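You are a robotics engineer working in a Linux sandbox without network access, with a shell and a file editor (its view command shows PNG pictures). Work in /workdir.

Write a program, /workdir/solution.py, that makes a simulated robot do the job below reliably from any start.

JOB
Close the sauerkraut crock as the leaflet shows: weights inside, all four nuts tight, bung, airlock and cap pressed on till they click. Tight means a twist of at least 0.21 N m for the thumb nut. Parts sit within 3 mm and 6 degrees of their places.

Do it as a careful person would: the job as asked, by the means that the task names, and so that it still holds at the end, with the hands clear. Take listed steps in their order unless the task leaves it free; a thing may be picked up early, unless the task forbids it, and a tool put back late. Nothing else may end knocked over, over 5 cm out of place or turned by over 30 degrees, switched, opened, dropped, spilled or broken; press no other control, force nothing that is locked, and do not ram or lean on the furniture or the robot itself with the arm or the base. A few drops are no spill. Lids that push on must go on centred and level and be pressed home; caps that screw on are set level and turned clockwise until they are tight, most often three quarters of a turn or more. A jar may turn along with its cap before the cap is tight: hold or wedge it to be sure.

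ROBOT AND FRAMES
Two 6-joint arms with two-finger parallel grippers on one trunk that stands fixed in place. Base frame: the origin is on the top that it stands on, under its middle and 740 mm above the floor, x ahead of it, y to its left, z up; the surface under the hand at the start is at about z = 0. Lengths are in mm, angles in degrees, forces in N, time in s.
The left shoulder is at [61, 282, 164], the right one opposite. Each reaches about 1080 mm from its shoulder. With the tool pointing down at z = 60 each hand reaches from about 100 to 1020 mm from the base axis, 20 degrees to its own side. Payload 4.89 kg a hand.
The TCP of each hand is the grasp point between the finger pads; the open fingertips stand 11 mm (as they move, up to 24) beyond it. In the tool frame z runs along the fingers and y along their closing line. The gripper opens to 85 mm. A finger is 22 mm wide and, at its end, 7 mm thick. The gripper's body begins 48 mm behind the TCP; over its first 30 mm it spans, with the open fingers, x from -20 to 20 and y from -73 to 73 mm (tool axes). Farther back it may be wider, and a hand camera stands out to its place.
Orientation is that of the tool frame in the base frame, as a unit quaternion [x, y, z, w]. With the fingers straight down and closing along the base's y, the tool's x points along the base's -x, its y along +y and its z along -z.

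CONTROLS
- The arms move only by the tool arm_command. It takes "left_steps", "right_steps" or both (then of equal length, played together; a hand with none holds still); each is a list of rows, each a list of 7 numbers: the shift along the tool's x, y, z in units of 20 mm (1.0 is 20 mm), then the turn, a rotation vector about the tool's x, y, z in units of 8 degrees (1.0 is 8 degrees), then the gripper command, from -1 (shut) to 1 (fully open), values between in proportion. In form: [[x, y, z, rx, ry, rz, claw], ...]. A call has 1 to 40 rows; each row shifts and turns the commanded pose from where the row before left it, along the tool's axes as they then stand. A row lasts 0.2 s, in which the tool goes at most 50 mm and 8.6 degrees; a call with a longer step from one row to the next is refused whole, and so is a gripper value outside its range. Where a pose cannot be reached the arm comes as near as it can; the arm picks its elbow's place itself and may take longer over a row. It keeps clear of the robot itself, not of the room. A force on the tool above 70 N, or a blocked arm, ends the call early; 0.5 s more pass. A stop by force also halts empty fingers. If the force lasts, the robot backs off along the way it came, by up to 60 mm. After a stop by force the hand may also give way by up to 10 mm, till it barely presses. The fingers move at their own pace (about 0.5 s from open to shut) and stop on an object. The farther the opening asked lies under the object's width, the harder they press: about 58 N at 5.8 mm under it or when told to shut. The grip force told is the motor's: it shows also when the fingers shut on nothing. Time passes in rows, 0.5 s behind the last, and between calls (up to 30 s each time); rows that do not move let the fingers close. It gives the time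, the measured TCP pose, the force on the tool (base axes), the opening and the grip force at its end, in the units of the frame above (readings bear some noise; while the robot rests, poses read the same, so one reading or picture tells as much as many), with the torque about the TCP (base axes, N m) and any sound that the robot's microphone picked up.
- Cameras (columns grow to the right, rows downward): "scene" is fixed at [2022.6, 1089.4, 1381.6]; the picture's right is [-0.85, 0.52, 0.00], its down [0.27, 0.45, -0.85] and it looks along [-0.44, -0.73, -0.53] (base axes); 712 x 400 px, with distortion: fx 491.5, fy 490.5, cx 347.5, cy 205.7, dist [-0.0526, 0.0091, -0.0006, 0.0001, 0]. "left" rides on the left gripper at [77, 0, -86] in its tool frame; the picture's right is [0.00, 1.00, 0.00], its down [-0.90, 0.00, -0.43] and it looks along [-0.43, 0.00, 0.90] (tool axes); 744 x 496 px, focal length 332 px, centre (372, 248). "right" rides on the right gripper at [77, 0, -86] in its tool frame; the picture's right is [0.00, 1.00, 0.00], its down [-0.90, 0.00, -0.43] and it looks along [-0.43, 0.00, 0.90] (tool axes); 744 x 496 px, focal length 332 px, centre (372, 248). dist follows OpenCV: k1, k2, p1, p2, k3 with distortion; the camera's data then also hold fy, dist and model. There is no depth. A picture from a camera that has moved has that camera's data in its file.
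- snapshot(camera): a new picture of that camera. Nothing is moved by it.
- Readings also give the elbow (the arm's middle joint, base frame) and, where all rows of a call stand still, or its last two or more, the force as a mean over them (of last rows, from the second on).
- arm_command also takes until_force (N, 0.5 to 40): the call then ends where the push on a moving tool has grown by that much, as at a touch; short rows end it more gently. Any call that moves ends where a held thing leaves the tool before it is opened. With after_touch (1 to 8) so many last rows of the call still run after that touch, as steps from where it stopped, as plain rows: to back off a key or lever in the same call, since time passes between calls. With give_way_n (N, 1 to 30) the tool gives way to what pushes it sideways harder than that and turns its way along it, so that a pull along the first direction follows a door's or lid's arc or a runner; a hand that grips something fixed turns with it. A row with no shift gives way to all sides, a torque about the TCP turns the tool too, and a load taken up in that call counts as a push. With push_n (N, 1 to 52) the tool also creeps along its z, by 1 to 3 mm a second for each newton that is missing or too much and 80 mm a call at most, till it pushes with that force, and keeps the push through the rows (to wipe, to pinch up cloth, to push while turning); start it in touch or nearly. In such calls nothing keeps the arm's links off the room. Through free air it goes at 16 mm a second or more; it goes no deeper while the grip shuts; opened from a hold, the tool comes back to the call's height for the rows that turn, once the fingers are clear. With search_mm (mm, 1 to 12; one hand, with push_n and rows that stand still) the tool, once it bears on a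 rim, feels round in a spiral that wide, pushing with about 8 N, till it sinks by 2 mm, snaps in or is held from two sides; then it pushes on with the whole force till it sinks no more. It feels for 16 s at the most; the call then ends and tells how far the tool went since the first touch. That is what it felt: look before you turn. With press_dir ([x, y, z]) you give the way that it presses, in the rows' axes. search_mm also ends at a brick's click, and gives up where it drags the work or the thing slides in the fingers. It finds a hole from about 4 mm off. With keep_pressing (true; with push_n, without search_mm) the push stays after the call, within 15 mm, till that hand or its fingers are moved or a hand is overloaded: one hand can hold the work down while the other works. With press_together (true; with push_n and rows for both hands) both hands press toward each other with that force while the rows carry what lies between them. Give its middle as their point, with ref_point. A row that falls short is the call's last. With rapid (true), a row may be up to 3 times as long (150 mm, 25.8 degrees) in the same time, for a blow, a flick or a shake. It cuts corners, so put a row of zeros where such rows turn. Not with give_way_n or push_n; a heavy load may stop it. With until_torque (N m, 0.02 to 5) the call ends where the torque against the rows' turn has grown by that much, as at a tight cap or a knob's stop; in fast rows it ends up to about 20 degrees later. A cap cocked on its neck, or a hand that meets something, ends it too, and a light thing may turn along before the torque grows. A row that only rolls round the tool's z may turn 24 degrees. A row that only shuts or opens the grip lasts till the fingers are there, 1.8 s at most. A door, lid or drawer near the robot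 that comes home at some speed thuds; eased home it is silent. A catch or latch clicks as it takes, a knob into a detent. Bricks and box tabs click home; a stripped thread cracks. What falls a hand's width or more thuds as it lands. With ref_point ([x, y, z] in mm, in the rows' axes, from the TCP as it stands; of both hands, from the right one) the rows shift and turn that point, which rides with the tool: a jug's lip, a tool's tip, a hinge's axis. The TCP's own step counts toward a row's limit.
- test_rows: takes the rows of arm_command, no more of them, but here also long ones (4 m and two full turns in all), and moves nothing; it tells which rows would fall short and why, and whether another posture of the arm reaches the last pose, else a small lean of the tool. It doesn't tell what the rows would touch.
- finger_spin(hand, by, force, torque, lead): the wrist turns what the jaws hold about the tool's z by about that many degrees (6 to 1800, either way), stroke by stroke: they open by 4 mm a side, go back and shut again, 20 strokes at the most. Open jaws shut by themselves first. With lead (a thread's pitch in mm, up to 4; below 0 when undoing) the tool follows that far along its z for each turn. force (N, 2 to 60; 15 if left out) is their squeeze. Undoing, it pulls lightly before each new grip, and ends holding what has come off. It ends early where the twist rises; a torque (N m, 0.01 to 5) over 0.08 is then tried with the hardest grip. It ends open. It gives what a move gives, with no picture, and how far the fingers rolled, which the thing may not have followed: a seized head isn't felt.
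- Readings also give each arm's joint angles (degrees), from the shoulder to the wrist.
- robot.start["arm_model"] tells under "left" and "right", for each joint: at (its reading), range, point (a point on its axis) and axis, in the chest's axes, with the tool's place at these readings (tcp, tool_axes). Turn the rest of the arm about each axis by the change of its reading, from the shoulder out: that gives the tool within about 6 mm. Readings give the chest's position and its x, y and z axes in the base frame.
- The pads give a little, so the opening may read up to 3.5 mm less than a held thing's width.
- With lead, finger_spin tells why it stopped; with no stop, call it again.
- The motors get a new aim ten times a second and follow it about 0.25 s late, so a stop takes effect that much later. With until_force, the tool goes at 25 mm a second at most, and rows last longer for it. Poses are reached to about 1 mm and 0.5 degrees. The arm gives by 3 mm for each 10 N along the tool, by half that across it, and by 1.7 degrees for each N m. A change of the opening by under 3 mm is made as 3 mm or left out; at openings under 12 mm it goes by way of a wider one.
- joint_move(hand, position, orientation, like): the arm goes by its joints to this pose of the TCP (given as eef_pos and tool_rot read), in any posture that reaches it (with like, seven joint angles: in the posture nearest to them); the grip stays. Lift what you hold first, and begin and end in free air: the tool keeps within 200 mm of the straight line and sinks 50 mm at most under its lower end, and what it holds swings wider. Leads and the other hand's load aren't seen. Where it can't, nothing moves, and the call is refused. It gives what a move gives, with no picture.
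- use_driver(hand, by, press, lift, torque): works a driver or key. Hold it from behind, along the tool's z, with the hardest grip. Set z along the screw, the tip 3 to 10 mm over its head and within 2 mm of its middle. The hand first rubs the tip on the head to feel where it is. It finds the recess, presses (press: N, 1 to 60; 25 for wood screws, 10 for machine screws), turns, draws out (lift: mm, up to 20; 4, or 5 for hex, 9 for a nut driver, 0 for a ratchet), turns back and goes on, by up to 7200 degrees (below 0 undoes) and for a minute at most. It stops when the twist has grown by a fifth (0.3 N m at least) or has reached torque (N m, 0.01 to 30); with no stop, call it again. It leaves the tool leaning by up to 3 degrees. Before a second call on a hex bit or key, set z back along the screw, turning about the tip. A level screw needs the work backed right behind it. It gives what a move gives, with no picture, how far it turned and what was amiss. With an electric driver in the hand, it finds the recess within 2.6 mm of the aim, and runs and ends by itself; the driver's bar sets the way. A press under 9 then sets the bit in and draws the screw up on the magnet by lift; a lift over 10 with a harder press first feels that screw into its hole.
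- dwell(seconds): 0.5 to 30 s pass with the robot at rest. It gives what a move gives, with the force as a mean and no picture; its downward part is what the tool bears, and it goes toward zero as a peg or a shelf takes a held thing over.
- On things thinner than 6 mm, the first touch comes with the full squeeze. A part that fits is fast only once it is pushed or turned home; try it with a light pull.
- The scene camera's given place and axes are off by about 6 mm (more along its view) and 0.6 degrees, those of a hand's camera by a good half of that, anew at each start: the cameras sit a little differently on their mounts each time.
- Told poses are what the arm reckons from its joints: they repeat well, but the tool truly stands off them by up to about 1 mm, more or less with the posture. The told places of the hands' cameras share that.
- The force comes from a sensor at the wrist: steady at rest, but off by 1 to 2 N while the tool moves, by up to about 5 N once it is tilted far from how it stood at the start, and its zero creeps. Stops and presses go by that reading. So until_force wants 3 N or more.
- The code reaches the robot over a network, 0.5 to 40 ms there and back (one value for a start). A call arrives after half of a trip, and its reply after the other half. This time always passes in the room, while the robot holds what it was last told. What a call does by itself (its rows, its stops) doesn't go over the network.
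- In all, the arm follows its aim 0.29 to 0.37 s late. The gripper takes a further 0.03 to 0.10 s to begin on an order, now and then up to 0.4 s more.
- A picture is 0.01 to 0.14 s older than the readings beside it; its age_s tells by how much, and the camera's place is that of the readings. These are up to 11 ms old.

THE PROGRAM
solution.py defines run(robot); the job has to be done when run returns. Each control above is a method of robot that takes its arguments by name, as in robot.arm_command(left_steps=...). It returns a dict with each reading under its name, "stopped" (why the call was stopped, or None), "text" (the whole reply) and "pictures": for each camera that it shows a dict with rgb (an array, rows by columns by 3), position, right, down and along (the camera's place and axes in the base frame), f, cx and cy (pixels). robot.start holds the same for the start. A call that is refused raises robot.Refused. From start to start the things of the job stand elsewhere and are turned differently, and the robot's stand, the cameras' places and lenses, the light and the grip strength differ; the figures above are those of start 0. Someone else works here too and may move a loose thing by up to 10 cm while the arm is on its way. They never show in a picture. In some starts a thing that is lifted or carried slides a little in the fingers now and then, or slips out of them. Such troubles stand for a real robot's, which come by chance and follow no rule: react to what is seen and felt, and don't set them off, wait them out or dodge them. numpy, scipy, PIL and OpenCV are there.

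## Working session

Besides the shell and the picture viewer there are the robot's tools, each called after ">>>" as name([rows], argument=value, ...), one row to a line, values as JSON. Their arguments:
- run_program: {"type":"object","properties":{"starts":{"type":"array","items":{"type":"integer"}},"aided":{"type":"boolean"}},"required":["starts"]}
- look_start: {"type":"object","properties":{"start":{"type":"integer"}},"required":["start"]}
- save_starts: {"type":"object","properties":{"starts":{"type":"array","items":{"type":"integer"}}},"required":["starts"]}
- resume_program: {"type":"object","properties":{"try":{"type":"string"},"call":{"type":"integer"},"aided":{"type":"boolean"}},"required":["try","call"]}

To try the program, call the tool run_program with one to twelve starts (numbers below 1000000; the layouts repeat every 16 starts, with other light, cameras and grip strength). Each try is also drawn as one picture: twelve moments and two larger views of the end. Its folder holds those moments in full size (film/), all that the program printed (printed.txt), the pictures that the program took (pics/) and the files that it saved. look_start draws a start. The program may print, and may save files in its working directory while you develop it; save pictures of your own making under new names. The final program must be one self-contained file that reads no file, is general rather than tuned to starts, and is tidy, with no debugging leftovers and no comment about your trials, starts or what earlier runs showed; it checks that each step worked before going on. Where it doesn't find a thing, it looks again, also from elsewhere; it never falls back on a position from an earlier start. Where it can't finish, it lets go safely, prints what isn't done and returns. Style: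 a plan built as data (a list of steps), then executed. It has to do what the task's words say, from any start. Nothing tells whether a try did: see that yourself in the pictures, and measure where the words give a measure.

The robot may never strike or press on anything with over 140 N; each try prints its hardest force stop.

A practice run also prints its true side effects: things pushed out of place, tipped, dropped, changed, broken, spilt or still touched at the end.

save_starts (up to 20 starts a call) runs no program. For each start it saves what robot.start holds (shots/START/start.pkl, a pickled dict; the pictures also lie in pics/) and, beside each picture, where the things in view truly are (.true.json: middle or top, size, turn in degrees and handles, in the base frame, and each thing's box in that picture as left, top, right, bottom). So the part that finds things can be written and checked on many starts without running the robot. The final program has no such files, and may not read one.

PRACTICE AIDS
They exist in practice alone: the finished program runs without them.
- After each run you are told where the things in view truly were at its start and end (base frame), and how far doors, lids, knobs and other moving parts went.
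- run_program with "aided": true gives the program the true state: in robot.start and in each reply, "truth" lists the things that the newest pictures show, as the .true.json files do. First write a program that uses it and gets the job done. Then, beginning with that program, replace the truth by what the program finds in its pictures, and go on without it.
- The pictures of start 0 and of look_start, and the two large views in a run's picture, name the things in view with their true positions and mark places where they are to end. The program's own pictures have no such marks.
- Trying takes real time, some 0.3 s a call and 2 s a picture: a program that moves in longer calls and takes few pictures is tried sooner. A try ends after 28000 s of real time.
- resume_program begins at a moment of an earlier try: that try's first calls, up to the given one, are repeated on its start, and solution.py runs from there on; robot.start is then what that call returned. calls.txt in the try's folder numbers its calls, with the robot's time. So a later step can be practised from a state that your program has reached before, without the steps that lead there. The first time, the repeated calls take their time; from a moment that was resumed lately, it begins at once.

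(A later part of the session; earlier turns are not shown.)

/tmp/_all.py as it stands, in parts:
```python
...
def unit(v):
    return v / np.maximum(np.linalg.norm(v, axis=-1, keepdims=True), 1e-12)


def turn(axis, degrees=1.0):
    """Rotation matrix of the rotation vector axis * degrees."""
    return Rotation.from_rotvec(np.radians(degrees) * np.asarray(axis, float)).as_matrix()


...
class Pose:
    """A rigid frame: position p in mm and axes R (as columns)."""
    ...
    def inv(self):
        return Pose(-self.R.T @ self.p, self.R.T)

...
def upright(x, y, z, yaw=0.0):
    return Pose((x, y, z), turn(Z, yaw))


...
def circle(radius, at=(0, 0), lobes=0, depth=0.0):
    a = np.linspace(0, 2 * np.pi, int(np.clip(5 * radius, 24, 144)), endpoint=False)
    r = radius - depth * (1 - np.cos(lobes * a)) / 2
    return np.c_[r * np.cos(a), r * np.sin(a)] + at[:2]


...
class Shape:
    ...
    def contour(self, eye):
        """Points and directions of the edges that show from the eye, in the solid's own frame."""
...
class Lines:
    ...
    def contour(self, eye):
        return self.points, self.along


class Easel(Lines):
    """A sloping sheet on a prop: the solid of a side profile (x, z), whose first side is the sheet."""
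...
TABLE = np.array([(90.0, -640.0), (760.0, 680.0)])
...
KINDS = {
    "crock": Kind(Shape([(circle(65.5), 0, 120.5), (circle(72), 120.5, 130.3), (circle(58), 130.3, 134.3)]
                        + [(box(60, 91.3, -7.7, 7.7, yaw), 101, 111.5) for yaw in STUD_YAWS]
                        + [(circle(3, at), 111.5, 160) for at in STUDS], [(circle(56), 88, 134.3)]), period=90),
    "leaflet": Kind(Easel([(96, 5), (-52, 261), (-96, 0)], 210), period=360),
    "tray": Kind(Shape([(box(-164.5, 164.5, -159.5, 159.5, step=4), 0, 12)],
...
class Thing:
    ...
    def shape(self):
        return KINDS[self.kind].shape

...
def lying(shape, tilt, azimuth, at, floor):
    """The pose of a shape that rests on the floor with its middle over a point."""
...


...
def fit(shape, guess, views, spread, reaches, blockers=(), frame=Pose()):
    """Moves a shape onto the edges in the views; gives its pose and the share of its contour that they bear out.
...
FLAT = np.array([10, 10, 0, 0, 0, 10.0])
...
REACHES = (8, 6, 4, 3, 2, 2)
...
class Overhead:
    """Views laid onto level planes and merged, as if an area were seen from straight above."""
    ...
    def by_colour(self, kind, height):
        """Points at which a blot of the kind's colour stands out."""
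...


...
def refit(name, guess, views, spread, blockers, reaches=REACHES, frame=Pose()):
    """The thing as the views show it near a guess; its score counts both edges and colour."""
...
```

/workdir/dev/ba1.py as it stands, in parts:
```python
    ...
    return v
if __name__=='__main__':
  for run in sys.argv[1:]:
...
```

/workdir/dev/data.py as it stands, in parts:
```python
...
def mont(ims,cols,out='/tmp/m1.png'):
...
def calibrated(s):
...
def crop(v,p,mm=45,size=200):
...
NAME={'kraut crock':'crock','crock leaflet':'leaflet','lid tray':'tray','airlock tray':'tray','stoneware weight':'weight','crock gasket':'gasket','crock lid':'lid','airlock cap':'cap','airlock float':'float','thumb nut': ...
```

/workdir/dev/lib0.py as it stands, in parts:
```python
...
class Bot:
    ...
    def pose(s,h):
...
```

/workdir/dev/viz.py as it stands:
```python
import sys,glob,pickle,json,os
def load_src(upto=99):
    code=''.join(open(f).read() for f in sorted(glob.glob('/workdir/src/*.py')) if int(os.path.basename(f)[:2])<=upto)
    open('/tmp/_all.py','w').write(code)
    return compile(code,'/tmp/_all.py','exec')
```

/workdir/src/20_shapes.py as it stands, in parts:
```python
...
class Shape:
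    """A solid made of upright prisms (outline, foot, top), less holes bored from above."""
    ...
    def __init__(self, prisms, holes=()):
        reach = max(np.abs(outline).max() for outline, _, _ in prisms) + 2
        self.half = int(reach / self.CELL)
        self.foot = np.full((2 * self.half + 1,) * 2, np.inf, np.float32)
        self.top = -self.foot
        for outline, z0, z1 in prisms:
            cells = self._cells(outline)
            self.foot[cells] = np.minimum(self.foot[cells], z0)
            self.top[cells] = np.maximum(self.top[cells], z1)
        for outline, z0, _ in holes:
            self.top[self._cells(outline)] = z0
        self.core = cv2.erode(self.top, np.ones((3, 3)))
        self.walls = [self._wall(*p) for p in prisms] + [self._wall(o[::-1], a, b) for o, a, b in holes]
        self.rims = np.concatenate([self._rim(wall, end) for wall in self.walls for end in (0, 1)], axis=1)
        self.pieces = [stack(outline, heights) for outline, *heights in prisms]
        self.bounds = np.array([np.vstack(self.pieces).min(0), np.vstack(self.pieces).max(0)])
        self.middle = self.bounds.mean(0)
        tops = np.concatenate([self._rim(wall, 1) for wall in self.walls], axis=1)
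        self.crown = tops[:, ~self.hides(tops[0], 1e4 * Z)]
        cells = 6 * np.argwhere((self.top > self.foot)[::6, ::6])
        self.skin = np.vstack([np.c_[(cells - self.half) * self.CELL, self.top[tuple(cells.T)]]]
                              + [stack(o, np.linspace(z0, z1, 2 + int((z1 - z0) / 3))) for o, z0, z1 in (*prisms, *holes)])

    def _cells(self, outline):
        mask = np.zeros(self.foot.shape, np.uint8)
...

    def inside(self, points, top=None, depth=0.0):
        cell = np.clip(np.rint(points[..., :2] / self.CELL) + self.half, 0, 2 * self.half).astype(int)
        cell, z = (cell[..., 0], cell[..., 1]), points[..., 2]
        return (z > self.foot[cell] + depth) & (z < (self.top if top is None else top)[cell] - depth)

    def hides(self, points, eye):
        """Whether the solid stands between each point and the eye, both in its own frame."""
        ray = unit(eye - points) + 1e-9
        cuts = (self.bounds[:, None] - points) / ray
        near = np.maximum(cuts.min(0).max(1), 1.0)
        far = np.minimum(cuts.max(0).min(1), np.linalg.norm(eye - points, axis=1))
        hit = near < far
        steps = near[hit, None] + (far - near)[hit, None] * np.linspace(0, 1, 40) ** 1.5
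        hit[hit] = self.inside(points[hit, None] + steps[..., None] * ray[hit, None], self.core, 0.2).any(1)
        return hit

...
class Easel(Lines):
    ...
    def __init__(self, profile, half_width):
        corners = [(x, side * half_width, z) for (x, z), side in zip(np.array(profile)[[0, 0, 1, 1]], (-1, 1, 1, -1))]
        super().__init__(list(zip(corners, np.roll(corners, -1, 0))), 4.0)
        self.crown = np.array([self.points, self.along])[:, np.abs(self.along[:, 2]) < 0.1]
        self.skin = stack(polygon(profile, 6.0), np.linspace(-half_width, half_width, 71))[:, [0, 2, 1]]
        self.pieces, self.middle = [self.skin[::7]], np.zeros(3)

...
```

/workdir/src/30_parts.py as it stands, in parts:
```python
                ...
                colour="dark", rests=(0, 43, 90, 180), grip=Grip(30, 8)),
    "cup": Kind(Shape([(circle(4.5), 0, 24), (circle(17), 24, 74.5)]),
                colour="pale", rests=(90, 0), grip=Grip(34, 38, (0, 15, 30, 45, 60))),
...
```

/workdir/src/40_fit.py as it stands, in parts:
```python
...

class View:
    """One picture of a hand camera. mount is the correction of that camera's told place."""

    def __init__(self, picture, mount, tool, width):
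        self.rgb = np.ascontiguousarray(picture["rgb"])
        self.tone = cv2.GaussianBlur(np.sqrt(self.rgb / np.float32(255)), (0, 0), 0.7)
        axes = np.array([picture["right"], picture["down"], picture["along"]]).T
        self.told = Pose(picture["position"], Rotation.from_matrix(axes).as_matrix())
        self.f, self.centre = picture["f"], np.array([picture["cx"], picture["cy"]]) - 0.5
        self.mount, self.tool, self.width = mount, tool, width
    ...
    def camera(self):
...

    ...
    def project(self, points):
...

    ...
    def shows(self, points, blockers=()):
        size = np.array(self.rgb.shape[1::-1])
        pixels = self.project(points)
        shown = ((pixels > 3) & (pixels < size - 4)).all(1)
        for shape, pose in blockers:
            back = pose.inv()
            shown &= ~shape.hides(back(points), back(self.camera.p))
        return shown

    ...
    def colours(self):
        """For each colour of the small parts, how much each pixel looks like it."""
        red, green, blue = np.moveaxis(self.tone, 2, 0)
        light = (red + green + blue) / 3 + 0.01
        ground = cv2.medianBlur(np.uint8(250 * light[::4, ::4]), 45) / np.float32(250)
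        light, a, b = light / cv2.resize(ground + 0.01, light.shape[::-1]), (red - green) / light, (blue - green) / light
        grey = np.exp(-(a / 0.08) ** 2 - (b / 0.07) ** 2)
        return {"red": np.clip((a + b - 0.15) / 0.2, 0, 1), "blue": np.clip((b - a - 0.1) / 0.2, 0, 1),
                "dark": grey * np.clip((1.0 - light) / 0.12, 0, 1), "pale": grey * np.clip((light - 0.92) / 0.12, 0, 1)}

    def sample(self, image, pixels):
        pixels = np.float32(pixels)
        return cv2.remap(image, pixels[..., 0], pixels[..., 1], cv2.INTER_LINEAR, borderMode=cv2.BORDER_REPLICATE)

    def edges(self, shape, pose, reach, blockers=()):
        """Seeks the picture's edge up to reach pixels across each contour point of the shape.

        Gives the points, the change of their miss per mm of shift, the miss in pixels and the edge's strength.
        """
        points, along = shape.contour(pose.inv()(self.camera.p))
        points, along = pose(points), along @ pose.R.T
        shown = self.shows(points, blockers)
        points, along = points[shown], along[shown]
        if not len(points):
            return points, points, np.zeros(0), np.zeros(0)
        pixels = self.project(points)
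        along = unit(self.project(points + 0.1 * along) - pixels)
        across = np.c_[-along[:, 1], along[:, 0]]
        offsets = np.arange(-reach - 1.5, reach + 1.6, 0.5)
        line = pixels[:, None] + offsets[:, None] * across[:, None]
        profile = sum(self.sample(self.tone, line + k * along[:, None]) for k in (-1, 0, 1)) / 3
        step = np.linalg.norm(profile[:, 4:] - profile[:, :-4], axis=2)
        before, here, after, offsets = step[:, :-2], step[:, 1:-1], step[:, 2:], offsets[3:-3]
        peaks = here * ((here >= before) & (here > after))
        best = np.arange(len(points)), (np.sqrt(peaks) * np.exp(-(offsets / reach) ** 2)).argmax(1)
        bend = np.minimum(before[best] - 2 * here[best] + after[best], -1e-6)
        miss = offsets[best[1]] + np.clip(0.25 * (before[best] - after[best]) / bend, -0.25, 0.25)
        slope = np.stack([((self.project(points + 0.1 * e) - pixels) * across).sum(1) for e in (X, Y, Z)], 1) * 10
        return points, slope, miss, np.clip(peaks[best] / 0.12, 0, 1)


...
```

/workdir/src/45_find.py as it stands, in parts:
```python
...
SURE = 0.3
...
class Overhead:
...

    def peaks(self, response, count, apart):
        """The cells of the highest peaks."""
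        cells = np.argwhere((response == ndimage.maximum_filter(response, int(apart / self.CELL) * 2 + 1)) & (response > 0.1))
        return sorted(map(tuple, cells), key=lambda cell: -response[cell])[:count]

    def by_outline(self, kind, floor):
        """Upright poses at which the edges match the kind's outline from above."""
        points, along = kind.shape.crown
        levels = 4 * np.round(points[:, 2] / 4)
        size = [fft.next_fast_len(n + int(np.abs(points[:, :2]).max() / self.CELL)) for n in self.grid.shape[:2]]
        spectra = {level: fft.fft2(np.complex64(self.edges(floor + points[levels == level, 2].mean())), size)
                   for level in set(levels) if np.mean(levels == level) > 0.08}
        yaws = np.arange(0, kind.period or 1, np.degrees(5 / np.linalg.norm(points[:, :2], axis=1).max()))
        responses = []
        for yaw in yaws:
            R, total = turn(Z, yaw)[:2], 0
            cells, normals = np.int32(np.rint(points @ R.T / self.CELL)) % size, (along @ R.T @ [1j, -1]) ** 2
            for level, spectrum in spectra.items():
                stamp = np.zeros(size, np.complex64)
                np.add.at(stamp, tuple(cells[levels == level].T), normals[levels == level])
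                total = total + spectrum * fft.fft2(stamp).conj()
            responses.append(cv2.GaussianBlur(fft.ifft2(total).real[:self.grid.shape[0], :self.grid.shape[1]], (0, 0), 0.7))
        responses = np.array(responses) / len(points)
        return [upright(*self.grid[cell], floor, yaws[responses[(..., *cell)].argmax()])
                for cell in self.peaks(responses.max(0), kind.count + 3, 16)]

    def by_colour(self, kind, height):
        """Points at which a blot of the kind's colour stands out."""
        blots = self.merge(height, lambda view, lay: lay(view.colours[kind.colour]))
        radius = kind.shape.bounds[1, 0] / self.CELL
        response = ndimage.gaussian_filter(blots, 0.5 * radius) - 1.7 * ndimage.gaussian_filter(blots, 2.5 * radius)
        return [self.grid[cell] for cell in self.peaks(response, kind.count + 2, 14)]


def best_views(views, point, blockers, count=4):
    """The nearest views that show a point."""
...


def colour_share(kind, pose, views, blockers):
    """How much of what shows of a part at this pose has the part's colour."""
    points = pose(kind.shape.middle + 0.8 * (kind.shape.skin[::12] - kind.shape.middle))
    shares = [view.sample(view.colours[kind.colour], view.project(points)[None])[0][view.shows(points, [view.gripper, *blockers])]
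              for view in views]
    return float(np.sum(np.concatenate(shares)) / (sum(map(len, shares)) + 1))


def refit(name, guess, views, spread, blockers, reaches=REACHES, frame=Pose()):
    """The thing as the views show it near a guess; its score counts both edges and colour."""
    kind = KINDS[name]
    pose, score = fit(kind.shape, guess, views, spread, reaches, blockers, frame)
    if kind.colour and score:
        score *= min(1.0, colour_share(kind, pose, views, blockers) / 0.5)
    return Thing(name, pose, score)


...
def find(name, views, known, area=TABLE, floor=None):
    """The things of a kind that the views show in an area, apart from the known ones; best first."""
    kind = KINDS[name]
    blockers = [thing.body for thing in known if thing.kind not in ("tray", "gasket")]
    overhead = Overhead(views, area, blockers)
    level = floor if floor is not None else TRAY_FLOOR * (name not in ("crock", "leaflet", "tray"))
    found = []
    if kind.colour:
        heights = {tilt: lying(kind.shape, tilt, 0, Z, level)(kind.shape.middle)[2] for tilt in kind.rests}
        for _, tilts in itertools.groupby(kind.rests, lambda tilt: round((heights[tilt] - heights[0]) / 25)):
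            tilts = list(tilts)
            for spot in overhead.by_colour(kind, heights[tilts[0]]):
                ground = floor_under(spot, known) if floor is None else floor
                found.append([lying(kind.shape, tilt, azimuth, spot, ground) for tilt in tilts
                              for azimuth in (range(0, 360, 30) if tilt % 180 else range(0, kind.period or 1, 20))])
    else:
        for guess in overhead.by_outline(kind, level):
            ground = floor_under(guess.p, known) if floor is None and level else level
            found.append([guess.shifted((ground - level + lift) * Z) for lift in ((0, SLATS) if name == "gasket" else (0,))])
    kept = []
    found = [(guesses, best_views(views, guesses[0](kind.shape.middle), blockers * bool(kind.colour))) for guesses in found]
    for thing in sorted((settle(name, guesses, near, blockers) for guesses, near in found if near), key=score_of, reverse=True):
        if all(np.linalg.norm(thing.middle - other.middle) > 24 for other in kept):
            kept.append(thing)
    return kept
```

View /tmp/m1.png

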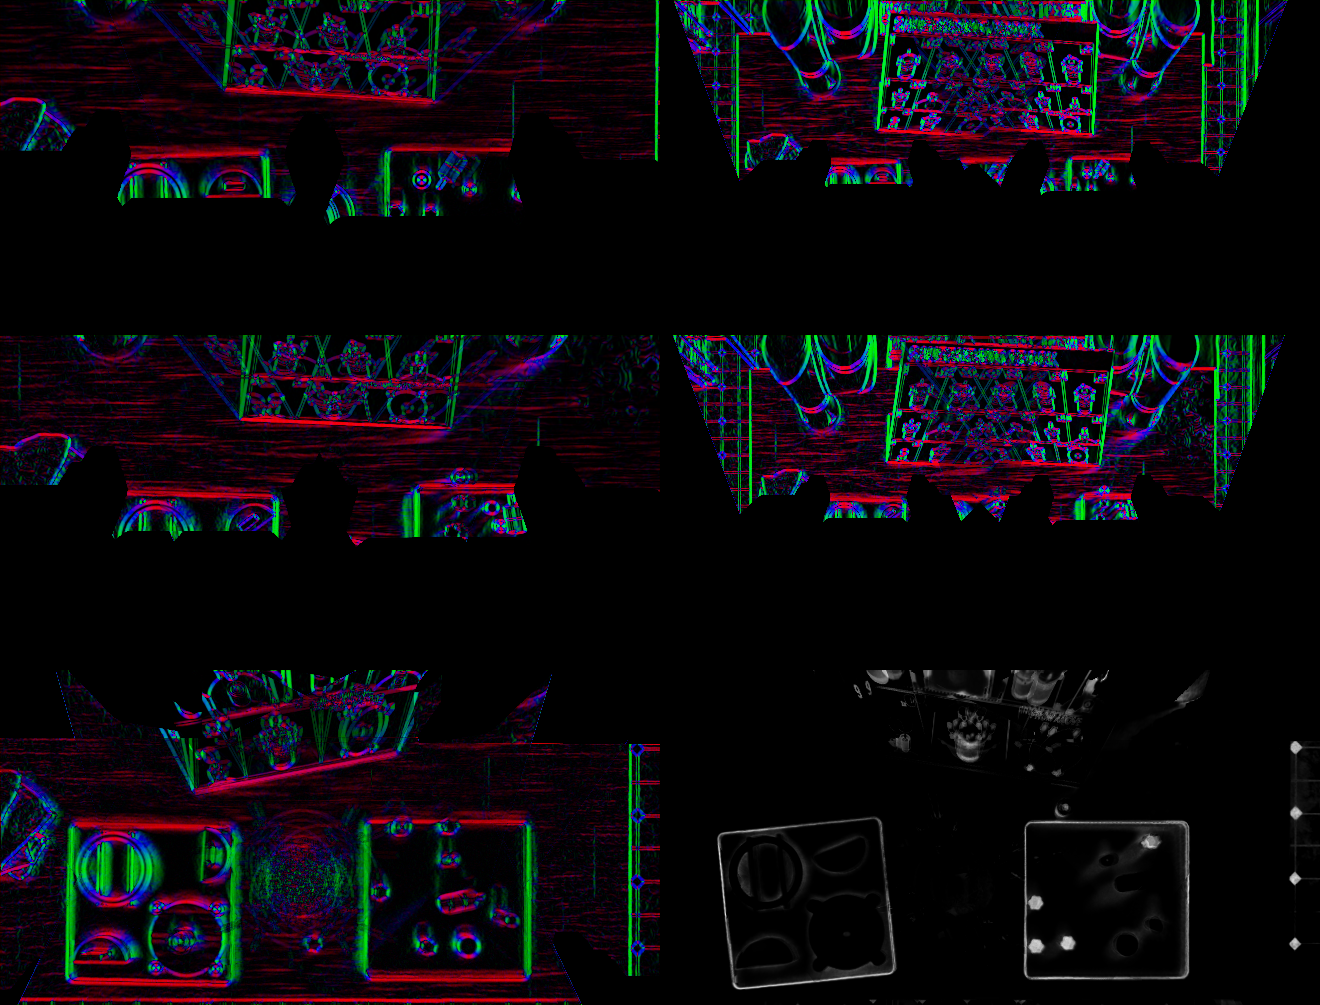

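```bash
cd /workdir; export OMP_NUM_THREADS=1; python3 - <<'E'
s=open('src/20_shapes.py').read()
s=s.replace("        self.middle = self.bounds.mean(0)\n","")
s=s.replace("""for o, z0, z1 in (*prisms, *holes)])
""","""for o, z0, z1 in (*prisms, *holes)])
        self.middle = self.skin.mean(0)
""")
s=s.replace("""        self.crown = np.array([self.points, self.along])[:, np.abs(self.along[:, 2]) < 0.1]
""","""        (_, foot), (_, top), _ = profile
        self.crown = np.array([self.points, unit(self.along * [1, 1, 0])])
        self.crown[0, :, 2] = np.where(self.points[:, 2] > (foot + top) / 2, top, foot)
""")
s=s.replace("self.pieces, self.middle = [self.skin[::7]], np.zeros(3)","self.pieces, self.middle = [self.skin[::7]], self.points.mean(0)")
open('src/20_shapes.py','w').write(s)
s=open('src/40_fit.py').read()
i=s.index("        red, green, blue = np.moveaxis"); j=s.index("    def sample(")
s=s[:i]+'''        red, green, blue = np.moveaxis(self.tone, 2, 0)
        light = (red + green + blue) / 3 + 0.01
        warm, cold = (red - green) / light, (blue - green) / light
        grey = np.exp(-(warm / 0.09) ** 2 - (cold / 0.08) ** 2)
        grey = np.clip(1 - (1 - grey) / (1.02 - background(grey)), 0, 1)
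        light = light / (background(light) + 0.01)
        return {"red": np.clip((warm + cold - 0.15) / 0.2, 0, 1), "blue": np.clip((cold - warm - 0.1) / 0.2, 0, 1),
                "dark": grey * np.clip((1.0 - light) / 0.12, 0, 1), "pale": grey * np.clip((light - 0.85) / 0.15, 0, 1)}

'''+s[j:]
s=s.replace('''class View:
''','''def background(image):
    """What an image with values from 0 to 1 looks like without its small things."""
    return cv2.resize(cv2.medianBlur(np.uint8(250 * image[::4, ::4]), 45) / np.float32(250), image.shape[::-1])


class View:
''')
s=s.replace('''        pixels = self.project(points)
        along = unit(self.project(points + 0.1''','''        reach = 2 + round((reach - 2) * max(1.0, self.f / np.linalg.norm(points.mean(0) - self.camera.p)))
        pixels = self.project(points)
        along = unit(self.project(points + 0.1''')
s=s.replace('''Seeks the picture's edge up to reach pixels across each contour point of the shape.''','''Seeks the picture's edge across each contour point of the shape, up to reach pixels (more when near).''')
open('src/40_fit.py','w').write(s)

s=open('src/45_find.py').read()
s=s.replace("- 1.7 * ndimage.gaussian_filter(blots, 2.5 * radius)","- ndimage.gaussian_filter(blots, 2 * radius)")
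s=s.replace('''        """The cells of the highest peaks."""
        cells = np.argwhere((response == ndimage.maximum_filter(response, int(apart / self.CELL) * 2 + 1)) & (response > 0.1))
        return sorted(map(tuple, cells), key=lambda cell: -response[cell])[:count]
''','''        """The cells of the count highest peaks, and of those that come close to them."""
        cells = np.argwhere((response == ndimage.maximum_filter(response, int(apart / self.CELL) * 2 + 1)) & (response > 0.1))
        cells = sorted(map(tuple, cells), key=lambda cell: -response[cell])[:count + 4]
        return [cell for cell in cells if response[cell] > share * response[cells[:count][-1]]]
''').replace("def peaks(self, response, count, apart):","def peaks(self, response, count, share, apart=14):")
s=s.replace("self.peaks(responses.max(0), kind.count + 3, 16)","self.peaks(responses.max(0), kind.count, 0.75)").replace("self.peaks(response, kind.count + 2, 14)","self.peaks(response, kind.count, 0.4)")
s=s.replace('''    return float(np.sum(np.concatenate(shares)) / (sum(map(len, shares)) + 1))''','''    return float(np.sum(np.concatenate(shares)) / max(sum(map(len, shares)), len(points) / 2))''')
s=s.replace("colour_share(kind, pose, views, blockers) / 0.5","colour_share(kind, pose, views, blockers) / 0.4")
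s=s.replace('''    kept = []
    found = [(guesses, best_views(views, guesses[0](kind.shape.middle), blockers * bool(kind.colour))) for guesses in found]
    for thing in sorted((settle(name, guesses, near, blockers) for guesses, near in found if near), key=score_of, reverse=True):
        if all(np.linalg.norm(thing.middle - other.middle) > 24 for other in kept):
            kept.append(thing)
    return kept
''','''    found = [(guesses, best_views(views, guesses[0](kind.shape.middle), blockers * bool(kind.colour))) for guesses in found]
    return [settle(name, guesses, near, blockers) for guesses, near in found if near]


def choose(candidates, known):
    """The best candidates that are neither too many of their kind nor in another thing's place."""
    chosen = list(known)
    for thing in sorted(candidates, key=score_of, reverse=True):
        rivals = [other for other in chosen if other.kind == thing.kind or KINDS[other.kind].colour and KINDS[thing.kind].colour]
        if (thing.score > SURE and sum(other.kind == thing.kind for other in rivals) < KINDS[thing.kind].count
                and all(np.linalg.norm((thing.middle - other.middle)[:2]) > 20 for other in rivals)):
            chosen.append(thing)
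    return chosen[len(known):]
''')
open('src/45_find.py','w').write(s)
E
cat > dev/t_find.py <<'E'
import os; os.environ['UPTO']='45'
exec(open('/workdir/dev/data.py').read())
import time
def report(s,known,T,cands):
    out=[]
    for name,kind in KINDS.items():
        d=[]; F=[f for f in known if f.kind==name]
        for f in F:
            C=[t for t in T if NAME.get(t['name'])==name]
            if not C: d.append(f'{f.score:.2f}'); continue
            mid=f.pose(f.shape.bounds.mean(0)) if name!='leaflet' else f.pose.p
            t=min(C,key=lambda t:np.linalg.norm(mid[:2]-t['centre'][:2])); e=mid-t['centre']
            if not kind.grip: e[2]=0
            dy=(f.pose.yaw-t['yaw']+90*(name=='leaflet')+kind.period/2)%kind.period-kind.period/2 if kind.period>60 else 0
            bad=np.abs(e).max()>6 or abs(f.pose.tilt-t['tilt'])>9 or abs(dy)>3
            d.append(f'{f.score:.2f}'+(f' !!{e} yaw{dy:.0f} tilt{f.pose.tilt:.0f}/{t["tilt"]}' if bad else ''))
        R=[c.score for c in cands if c.kind==name and all(np.linalg.norm(c.middle-f.middle)>20 for f in F)]
        out.append(f"{name} {' '.join(d)}"+(' MISSING' if len(F)<kind.count else '')+(f' ({max(R):.2f})' if R else ''))
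    print(s,'|'.join(out),end=' ')
if __name__=='__main__':
  for s in map(int,sys.argv[1:]):
    V,T=calibrated(s); known=[]; cands=[]; t0=time.time()
    for names in (['leaflet'],['crock'],['tray'],['stand','weight','gasket','lid'],['cap','float','nut','cup','bung']):
        W=[v for v in V if (v.tag=='leaflet')==(names==['leaflet']) and v.tag!='near']
        C=[c for name in names for c in find(name,W,known)]; cands+=C
        known+=choose(C,known)
    report(s,known,T,cands); print(f'{time.time()-t0:.0f}s',flush=True)
E
(python3 dev/t_find.py 0 1 2 3 4 5 6 7 > /tmp/f0.txt 2>&1 &  python3 dev/t_find.py 8 9 10 11 12 13 14 15 > /tmp/f1.txt 2>&1; wait); cat /tmp/f0.txt /tmp/f1.txt
```

```text
0 crock 0.60|leaflet 0.58|tray 0.52 0.47|stand 0.78|weight 0.68 0.63 (0.31)|gasket 0.73|lid 0.64|cap 0.78|float 0.76|nut 0.79 0.77 0.74 0.73 (0.34)|cup 0.47 (0.25)|bung 0.79 (0.34) 15s
1 crock 0.62|leaflet 0.51 (0.35)|tray 0.51 0.50|stand 0.60|weight 0.68 0.62|gasket 0.72|lid 0.68|cap 0.75|float 0.79|nut 0.81 0.80 0.74 0.57 (0.27)|cup 0.70 (0.31)|bung 0.73 (0.30) 16s
2 crock 0.56|leaflet 0.52|tray 0.48 0.45|stand 0.58 (0.36)|weight 0.70 0.63 (0.31)|gasket 0.73|lid 0.69|cap 0.63|float 0.57|nut 0.75 0.74 0.63 0.62 (0.27)|cup 0.52 !![-18.8  15.3  -0. ] yaw0 tilt90/90 (0.39)|bung 0.53 (0.45) 16s
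3 crock 0.54|leaflet 0.64 !![-8.2 -0.4  0. ] yaw1 tilt0/0|tray 0.43 0.42|stand 0.64 (0.36)|weight 0.51 0.46 (0.31)|gasket 0.59|lid 0.59|cap 0.69 (0.28)|float 0.65|nut 0.65 0.62 0.57 0.56 (0.34)|cup 0.57 !![17.4 14.6 -0. ] yaw0 tilt90/90 (0.33)|bung 0.61 (0.30) 18s
4 crock 0.58|leaflet 0.62|tray 0.47 0.31|stand 0.56 (0.37)|weight 0.69 0.59 (0.28)|gasket 0.70|lid 0.68|cap 0.75|float 0.80|nut 0.80 0.70 0.65 0.63 (0.52)|cup 0.64 (0.45)|bung 0.69 (0.38) 18s
5 crock 0.65|leaflet 0.65 !![-10.1   1.6   0. ] yaw0 tilt0/0|tray 0.57 0.51|stand 0.74|weight 0.71 0.59 (0.32)|gasket 0.71|lid 0.78|cap 0.84|float 0.77|nut 0.78 0.74 0.73 0.69 (0.19)|cup 0.50 (0.23)|bung 0.71 (0.34) 17s
6 crock 0.55|leaflet 0.58 (0.42)|tray 0.47 0.41|stand 0.69 (0.36)|weight 0.60 0.57 (0.31)|gasket 0.71|lid 0.63|cap 0.76 (0.22)|float 0.63|nut 0.80 0.75 0.72 0.63 (0.18)|cup 0.41 !![ 326.1 -771.6   -4. ] yaw0 tilt90/90 (0.33)|bung 0.71 (0.33) 18s
7 crock 0.62|leaflet 0.62 (0.40)|tray 0.49 0.45|stand 0.61|weight 0.50 0.39 (0.37)|gasket 0.58|lid 0.56|cap 0.58 (0.43)|float 0.67|nut 0.66 0.64 0.62 0.59 (0.25)|cup  MISSING (0.24)|bung 0.76 (0.28) 16s
8 crock 0.64|leaflet 0.54 !![-9.1  0.1  0. ] yaw0 tilt0/0|tray 0.54 0.40|stand 0.69 (0.36)|weight 0.73 0.62 (0.30)|gasket 0.65|lid 0.69|cap 0.68|float 0.72|nut 0.80 0.77 0.75 0.70 (0.40)|cup 0.59 (0.47)|bung 0.75 (0.35) 17s
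9 crock 0.67|leaflet 0.64 (0.37)|tray 0.53 0.52|stand 0.82|weight 0.63 0.56 (0.37)|gasket 0.73|lid 0.78|cap 0.83 (0.38)|float 0.81|nut 0.71 0.70 0.68 0.65 (0.38)|cup 0.62 !![-17.  19.  -0.] yaw0 tilt90/90 (0.32)|bung 0.78 (0.43) 17s
10 crock 0.63|leaflet 0.46|tray 0.54 0.51|stand 0.71 (0.34)|weight 0.64 0.62 (0.30)|gasket 0.78|lid 0.64|cap 0.62 (0.26)|float 0.75|nut 0.67 0.67 0.62 0.60 (0.48)|cup 0.46 !![268.    2.9  -4. ] yaw0 tilt90/90 (0.42)|bung 0.71 (0.54) 17s
11 crock 0.69|leaflet 0.68 (0.48)|tray 0.52 0.52|stand 0.81|weight 0.74 0.73 (0.34)|gasket 0.83|lid 0.73|cap 0.89|float 0.87|nut 0.82 0.80 0.80 0.77 (0.37)|cup 0.52 !![21.4 -8.6 -0. ] yaw0 tilt90/90 (0.33)|bung 0.77 (0.39) 18s
12 crock 0.66|leaflet 0.70 (0.39)|tray 0.59 0.52|stand 0.72|weight 0.64 0.61 (0.35)|gasket 0.80|lid 0.70|cap 0.84 (0.46)|float 0.72|nut 0.80 0.74 0.71 0.39 !![-24.3  -9.8   2.2] yaw0 tilt43/0 (0.38)|cup 0.55 !![24.4  4.2 -0. ] yaw0 tilt90/90 (0.45)|bung  MISSING (0.34) 18s
13 crock 0.73|leaflet 0.51 !![-6.3  0.7  0. ] yaw1 tilt0/0|tray 0.60 0.53|stand 0.68|weight 0.68 0.65 (0.37)|gasket 0.69|lid 0.57|cap 0.70|float 0.63|nut 0.88 0.75 0.73 0.63 (0.42)|cup 0.52 !![-0.9  6.1 -3.9] yaw0 tilt92/90 (0.27)|bung 0.42 !![-9.9 10.2  2.5] yaw0 tilt68/0 (0.39) 16s
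14 crock 0.70|leaflet 0.61 !![-8.5  0.7  0. ] yaw-0 tilt0/0|tray 0.53 0.52|stand 0.78|weight 0.66 0.62 (0.35)|gasket 0.81|lid 0.68|cap 0.83 (0.66)|float 0.77|nut 0.79 0.78 0.74 0.63 (0.50)|cup 0.49 !![  3.3 -24.7  -0. ] yaw0 tilt90/90 (0.43)|bung 0.70 (0.38) 17s
15 crock 0.67|leaflet 0.54|tray 0.54 0.45|stand 0.66 (0.31)|weight 0.71 0.53 (0.29)|gasket 0.79|lid 0.70|cap 0.64 (0.36)|float 0.70|nut 0.78 0.73 0.68 0.66 (0.43)|cup 0.40 (0.22)|bung 0.69 (0.30) 18s
```

```bash
cd /workdir; export OMP_NUM_THREADS=1; cat > /tmp/a.py <<'E'
import os; os.environ['UPTO']='45'
exec(open('/workdir/dev/data.py').read())
ims=[]
def ocrop(v,th,p,mm,size=330):
    c=v.project(np.array(p,float)); r=mm*v.f/np.linalg.norm(v.camera.p-p); k=size/2/r
    im=crop(v,p,mm,size)
    pts,_=th.shape.contour(th.pose.inv()(v.camera.p))
    for u in v.project(th.pose(pts)): cv2.circle(im,tuple(np.int32(np.rint((u-c)*k+size/2))),1,(255,0,255),-1)
    return im
for s in (2,3,9,11,12,14,7,10):
    V,T=calibrated(s); t=[t for t in T if 'cup' in t['name']][0]; c=np.array(t['centre'])
    W=best_views([v for v in V if v.tag not in('leaflet','near')],c,[],4)
    sh=KINDS['cup'].shape
    R=[]
    for az in range(0,360,15):
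        Rm=turn(Z,az)@turn(Y,90); g=Pose(c-Rm@sh.bounds.mean(0),Rm)
        R.append(refit('cup',g,W,FLAT,[],(5,3,2,2)))
    R=[r for r in R if np.linalg.norm(r.pose(sh.bounds.mean(0))-c)<6]
    b=max(R,key=score_of); Rm=turn(Z,180)@b.pose.R; f=refit('cup',Pose(b.pose((0,0,49.2))-Rm@[0,0,49.2],Rm),W,FLAT,[])
    print(s,b.score,fit(sh,b.pose,W,FLAT,(2,))[1],colour_share(KINDS['cup'],b.pose,W,[]),'flip',f.score,colour_share(KINDS['cup'],f.pose,W,[]))
    ims+=[ocrop(v,b,c,55) for v in W[:3]]
mont(ims,6)
for top in ((-52,261),(-54,264.5),(-55.5,267),(-50,265),(-57,265)):
    sh=Easel([(96,5),top,(-96,0)],210); out=[]
    for s in range(16):
        V,T=calibrated(s); t=[t for t in T if 'leaflet' in t['name']][0]; g=upright(*t['centre'][:2],0,t['yaw']-90)
        p,sc=fit(sh,g,[v for v in V if v.tag=='leaflet'],FLAT,REACHES); out.append((sc,*(p.p-g.p)[:2]))
    print(top,np.mean(out,0)*[100,1,1],np.std(out,0))
E
python3 /tmp/a.py
```

```text
2 0.46568793780553086 0.46097757899847897 0.7782890796661377 flip 0.4753926887806741 0.7526797652244568
3 0.6184026858069879 0.6174922603070457 0.7995517253875732 flip 0.5551210393797199 0.7554405927658081
9 0.6189365749518961 0.6202832017112272 0.8658181428909302 flip 0.6184330533436941 0.8201862573623657
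11 0.6228483264393793 0.6198263073292327 0.7995511889457703 flip 0.5174608766379184 0.744793176651001
12 0.5735406661618623 0.5735268987796699 0.8411151766777039 flip 0.5373889598478211 0.7840865254402161
14 0.5441742711321673 0.5433544628403195 0.9171489477157593 flip 0.4855420632580226 0.8883156180381775
7 0.299289606770144 0.3042943670712094 0.8574864268302917 flip 0.26039443240014953 0.8248528242111206
10 0.42108924170194695 0.4226043504040535 0.8745006322860718 flip 0.35340881325392504 0.8456968665122986
(-52, 261) [58.2  0.4  0.1] [0.1 1.3 0.8]
(-54, 264.5) [63.4 -0.8  0.1] [0.1 0.9 0.9]
(-55.5, 267) [65.3  0.9 -0.2] [0.1 1.1 0.8]
(-50, 265) [56.8 -0.5 -0.2] [0.1 1.2 0.9]
(-57, 265) [65.6  0.6  0.4] [0.1 1.  0.9]
```

View /tmp/m1.png

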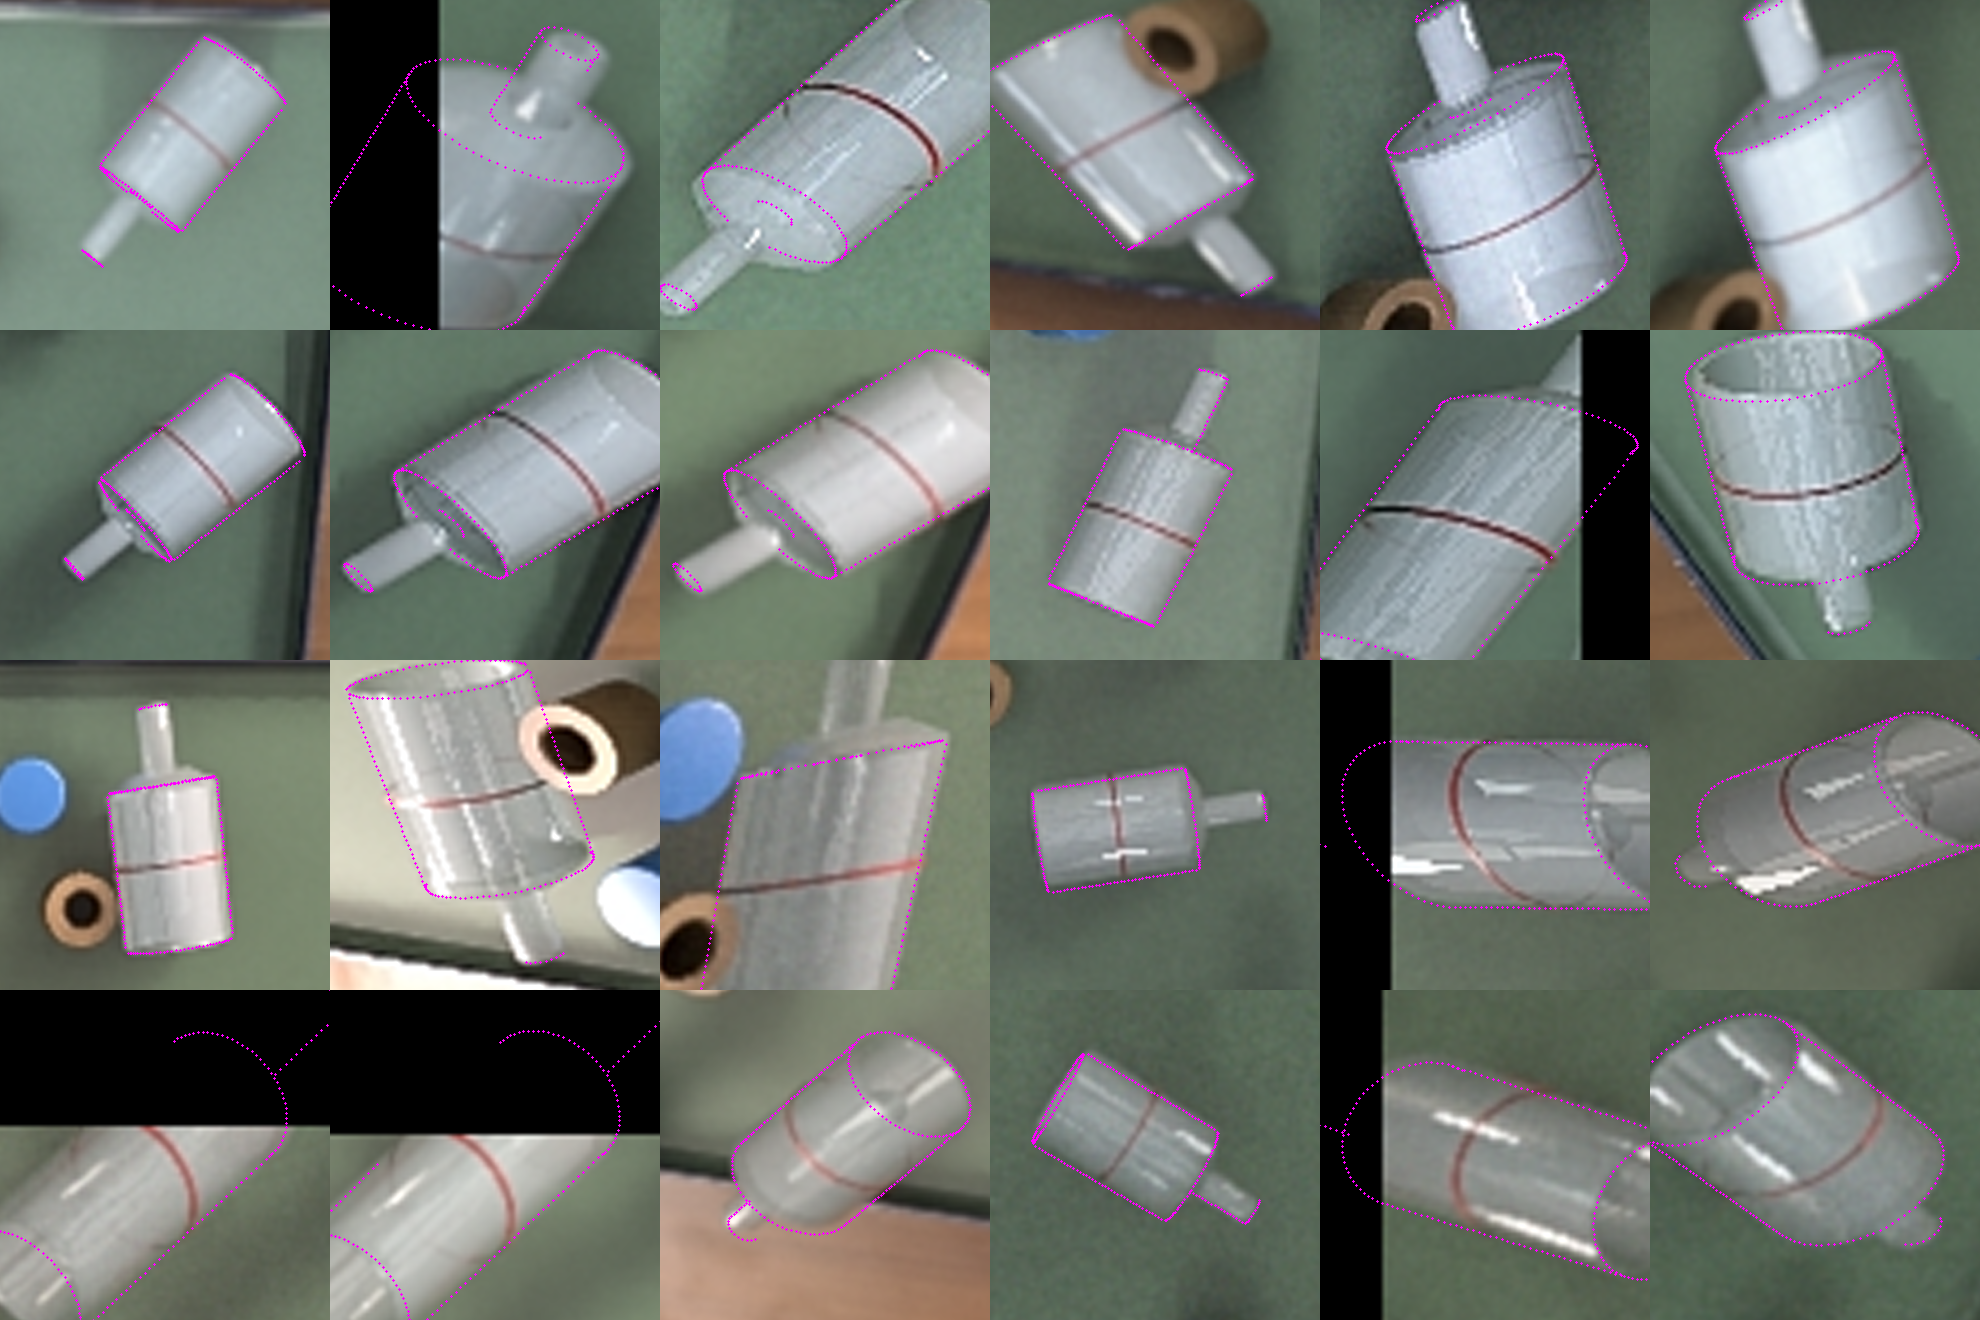

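```bash
cd /workdir; export OMP_NUM_THREADS=1; python3 - <<'E'
s=open('src/20_shapes.py').read()
s=s.replace("self.core = cv2.erode(self.top, np.ones((3, 3)))","self.core = cv2.dilate(self.foot, np.ones((3, 3))) + 0.2, cv2.erode(self.top, np.ones((3, 3))) - 0.2")
s=s.replace('''    def inside(self, points, top=None, depth=0.0):
        cell = np.clip(np.rint(points[..., :2] / self.CELL) + self.half, 0, 2 * self.half).astype(int)
        cell, z = (cell[..., 0], cell[..., 1]), points[..., 2]
        return (z > self.foot[cell] + depth) & (z < (self.top if top is None else top)[cell] - depth)
''','''    def inside(self, points, well=False):
        foot, top = self.core if well else (self.foot, self.top)
        cell = np.clip(np.rint(points[..., :2] / self.CELL) + self.half, 0, 2 * self.half).astype(int)
        cell, z = (cell[..., 0], cell[..., 1]), points[..., 2]
        return (z > foot[cell]) & (z < top[cell])
''')
s=s.replace("* ray[hit, None], self.core, 0.2).any(1)","* ray[hit, None], well=True).any(1)")
open('src/20_shapes.py','w').write(s)
s=open('src/30_parts.py').read()
s=s.replace("(-52, 261)","(-56, 266)").replace("Shape([(circle(4.5), 0, 24), (circle(17), 24, 74.5)])","Shape([(circle(4.5), 0, 21), (circle(13), 21, 24.5), (circle(17), 24.5, 74.5)])")
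open('src/30_parts.py','w').write(s)
E
(python3 dev/t_find.py 0 1 2 3 4 5 6 7 > /tmp/f0.txt 2>&1 &  python3 dev/t_find.py 8 9 10 11 12 13 14 15 > /tmp/f1.txt 2>&1; wait); cat /tmp/f0.txt /tmp/f1.txt | sed 's/|tray[^|]*|stand[^|]*|weight[^|]*|gasket[^|]*|lid[^|]*//'
```

```text
0 crock 0.60|leaflet 0.65 (0.36)|cap 0.78|float 0.76|nut 0.79 0.77 0.74 0.73 (0.35)|cup 0.44 (0.26)|bung 0.79 (0.34) 15s
1 crock 0.62|leaflet 0.60|cap 0.75|float 0.79|nut 0.81 0.80 0.74 0.57 (0.26)|cup 0.68 (0.32)|bung 0.72 (0.30) 16s
2 crock 0.56|leaflet 0.51|cap 0.63|float 0.57|nut 0.75 0.74 0.63 0.62 (0.26)|cup 0.47 !![-18.6  15.1  -0. ] yaw0 tilt90/90 (0.39)|bung 0.53 (0.33) 15s
3 crock 0.54|leaflet 0.73|cap 0.69 (0.28)|float 0.65|nut 0.65 0.62 0.57 0.56 (0.33)|cup 0.51 !![17.5 14.7 -0. ] yaw0 tilt90/90 (0.34)|bung 0.60 (0.30) 18s
4 crock 0.58|leaflet 0.80|cap 0.75|float 0.80|nut 0.80 0.70 0.65 0.63 (0.52)|cup 0.63 (0.45)|bung 0.68 (0.30) 17s
5 crock 0.65|leaflet 0.80 (0.50)|cap 0.84|float 0.77|nut 0.78 0.74 0.73 0.69 (0.18)|cup 0.49 (0.28)|bung 0.69 (0.33) 17s
6 crock 0.55|leaflet 0.62|cap 0.76 (0.22)|float 0.63|nut 0.80 0.75 0.72 0.63 (0.16)|cup 0.43 !![-20.8  14.3  -0. ] yaw0 tilt90/90 (0.39)|bung 0.69 (0.35) 20s
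7 crock 0.62|leaflet 0.69|cap 0.58 (0.43)|float 0.67|nut 0.66 0.64 0.62 0.59 (0.23)|cup  MISSING (0.24)|bung 0.76 (0.28) 17s
8 crock 0.64|leaflet 0.71|cap 0.68|float 0.72|nut 0.80 0.77 0.75 0.70 (0.40)|cup 0.59 (0.43)|bung 0.75 (0.37) 15s
9 crock 0.67|leaflet 0.75 (0.42)|cap 0.83 (0.38)|float 0.81|nut 0.71 0.70 0.68 0.65 (0.38)|cup 0.56 !![-16.6  19.3  -0. ] yaw0 tilt90/90 (0.31)|bung 0.77 (0.42) 18s
10 crock 0.63|leaflet 0.49|cap 0.62 (0.26)|float 0.75|nut 0.67 0.67 0.62 0.60 (0.50)|cup 0.42 (0.40)|bung 0.70 (0.51) 16s
11 crock 0.69|leaflet 0.77|cap 0.89|float 0.87|nut 0.82 0.80 0.80 0.77 (0.35)|cup 0.43 !![21.5 -8.6 -0. ] yaw0 tilt90/90 (0.31)|bung 0.77 (0.38) 17s
12 crock 0.66|leaflet 0.82 (0.52)|cap 0.84 (0.46)|float 0.72|nut 0.80 0.74 0.71 0.39 !![-24.3  -9.8   2.2] yaw0 tilt43/0 (0.26)|cup 0.54 (0.23)|bung  MISSING (0.34) 17s
13 crock 0.73|leaflet 0.53|cap 0.70|float 0.63|nut 0.88 0.75 0.73 0.63 (0.29)|cup 0.44 (0.23)|bung 0.41 !![-10.   10.1   2.5] yaw0 tilt68/0 (0.38) 15s
14 crock 0.70|leaflet 0.65 (0.38)|cap 0.83 (0.66)|float 0.77|nut 0.79 0.78 0.74 0.63 (0.50)|cup 0.43 !![ 252.9 -894.6   -4. ] yaw0 tilt90/90 (0.41)|bung 0.69 (0.39) 19s
15 crock 0.67|leaflet 0.63|cap 0.64 (0.36)|float 0.70|nut 0.78 0.73 0.68 0.66 (0.42)|cup 0.40 (0.19)|bung 0.68 (0.30) 21s
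```

```bash
cd /workdir; export OMP_NUM_THREADS=1; cat > /tmp/a.py <<'E'
import os; os.environ['UPTO']='45'
exec(open('/workdir/dev/data.py').read())
for s,nm in ((3,'cup'),(9,'cup'),(13,'bung'),(12,'bung')):
    V,T=calibrated(s); t=[t for t in T if nm in t['name']][0]; c=np.array(t['centre'])
    V=[v for v in V if v.tag not in('leaflet','near')]
    W=best_views(V,c,[],4); k=KINDS[nm]; sh=k.shape
    o=Overhead(V,TABLE,[]); spots=o.by_colour(k,c[2]); print(s,c,sh.middle,spots)
    sp=min(spots,key=lambda p:np.linalg.norm(p-c[:2]))
    for tilt in k.rests:
      for az in (range(0,360,30) if tilt%180 else [0]):
        g=lying(sh,tilt,az,sp,4); r=refit(nm,g,W,FLAT,[],(7,5,3)); r2=refit(nm,r.pose,W,FLAT,[])
        if r.score>0.25 or not tilt: print(tilt,az,round(r.score,2),round(r2.score,2),r.pose(sh.bounds.mean(0))-c,r2.pose(sh.bounds.mean(0))-c,round(r2.pose.yaw))
E
python3 /tmp/a.py
```

```text
3 [427. 267.  21.] [-0.  -0.  44.1] [array([ 758., -522.]), array([324., 144.]), array([440., 158.]), array([442., 280.]), array([ 256., -230.])]
90 210 0.5 0.5 [17.7 14.7 -0. ] [17.7 14.7 -0. ] -136
0 0 0.15 0.18 [17.3 10.3 20.2] [18.2  9.2 20.2] 0
9 [537. 466.  21.] [-0.  -0.  44.1] [array([520., 484.]), array([  90., -350.]), array([304., -82.]), array([ 758., -492.]), array([380., 306.])]
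90 120 0.25 0.31 [-14.1  16.7  -0. ] [-14.5  19.3  -0. ] 97
90 300 0.52 0.56 [-16.5  19.6  -0. ] [-16.4  19.3  -0. ] 175
90 330 0.51 0.56 [-17.9  18.6  -0. ] [-16.6  19.3  -0. ] -43
0 0 0.19 0.21 [-18.6  15.8  20.3] [-21.   11.   20.2] 1
13 [387. 245.  16.] [-0.  -0.  13.4] [array([534., 368.]), array([512., 374.]), array([ 134., -248.]), array([ 272., -192.]), array([284., -66.])]
0 0 0.31 0.33 [122.8 128.9  -0.5] [121.4 129.1  -0.5] 1
68 0 0.26 0.27 [122.9 129.5   2.5] [122.9 130.2   2.5] -1
68 30 0.27 0.3 [121.4 128.3   2.5] [121.  127.7   2.5] 47
68 60 0.33 0.33 [122.4 127.5   2.5] [120.9 127.7   2.5] 71
68 90 0.32 0.32 [122.6 127.3   2.5] [122.1 127.3   2.5] 93
68 120 0.27 0.28 [124.1 125.9   2.5] [123.5 125.    2.5] 118
68 180 0.29 0.31 [125.7 128.2   2.5] [126.  128.2   2.5] -160
68 210 0.31 0.31 [126.1 130.5   2.5] [125.7 131.1   2.5] -132
68 240 0.33 0.32 [124.6 131.6   2.5] [123.5 132.7   2.5] -114
68 270 0.31 0.31 [122.6 131.8   2.5] [122.2 132.1   2.5] -92
68 300 0.3 0.31 [120.6 130.8   2.5] [118.4 131.7   2.5] -62
68 330 0.29 0.32 [122.1 127.8   2.5] [122.4 125.8   2.5] -14
180 0 0.27 0.29 [123.6 130.1  -0.5] [123.8 131.9  -0.5] -179
12 [376. 277.  12.] [-0.  -0.  13.4] [array([466., 394.]), array([440., 388.]), array([116., 556.]), array([218., 458.]), array([ 242., -144.])]
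0 0 0.31 0.37 [ 63.3 105.7   3.5] [ 65.7 102.7   3.5] 0
68 0 0.31 0.32 [ 64.4 104.9   6.5] [ 64.7 103.8   6.5] 11
68 30 0.25 0.36 [ 61.9 106.5   6.5] [ 64.5 101.7   6.5] 32
68 90 0.32 0.3 [ 65.6 106.7   6.5] [ 64.1 105.    6.5] 110
68 120 0.27 0.33 [ 64.8 108.    6.5] [ 62.1 104.    6.5] 122
68 180 0.28 0.29 [ 63.6 111.2   6.5] [ 63.1 110.5   6.5] -172
68 210 0.32 0.34 [ 67.8 106.1   6.5] [ 67.  106.    6.5] -145
68 240 0.34 0.4 [ 66.5 106.7   6.5] [ 67.8 105.8   6.5] -106
68 270 0.31 0.38 [ 63.6 111.6   6.5] [ 66.5 106.9   6.5] -95
68 300 0.29 0.35 [ 61.7 110.8   6.5] [ 64.  106.4   6.5] -61
68 330 0.32 0.32 [ 63.  106.1   6.5] [ 63.2 104.8   6.5] -21
180 0 0.31 0.34 [ 63.6 107.6   3.5] [ 64.3 104.4   3.5] -180
```

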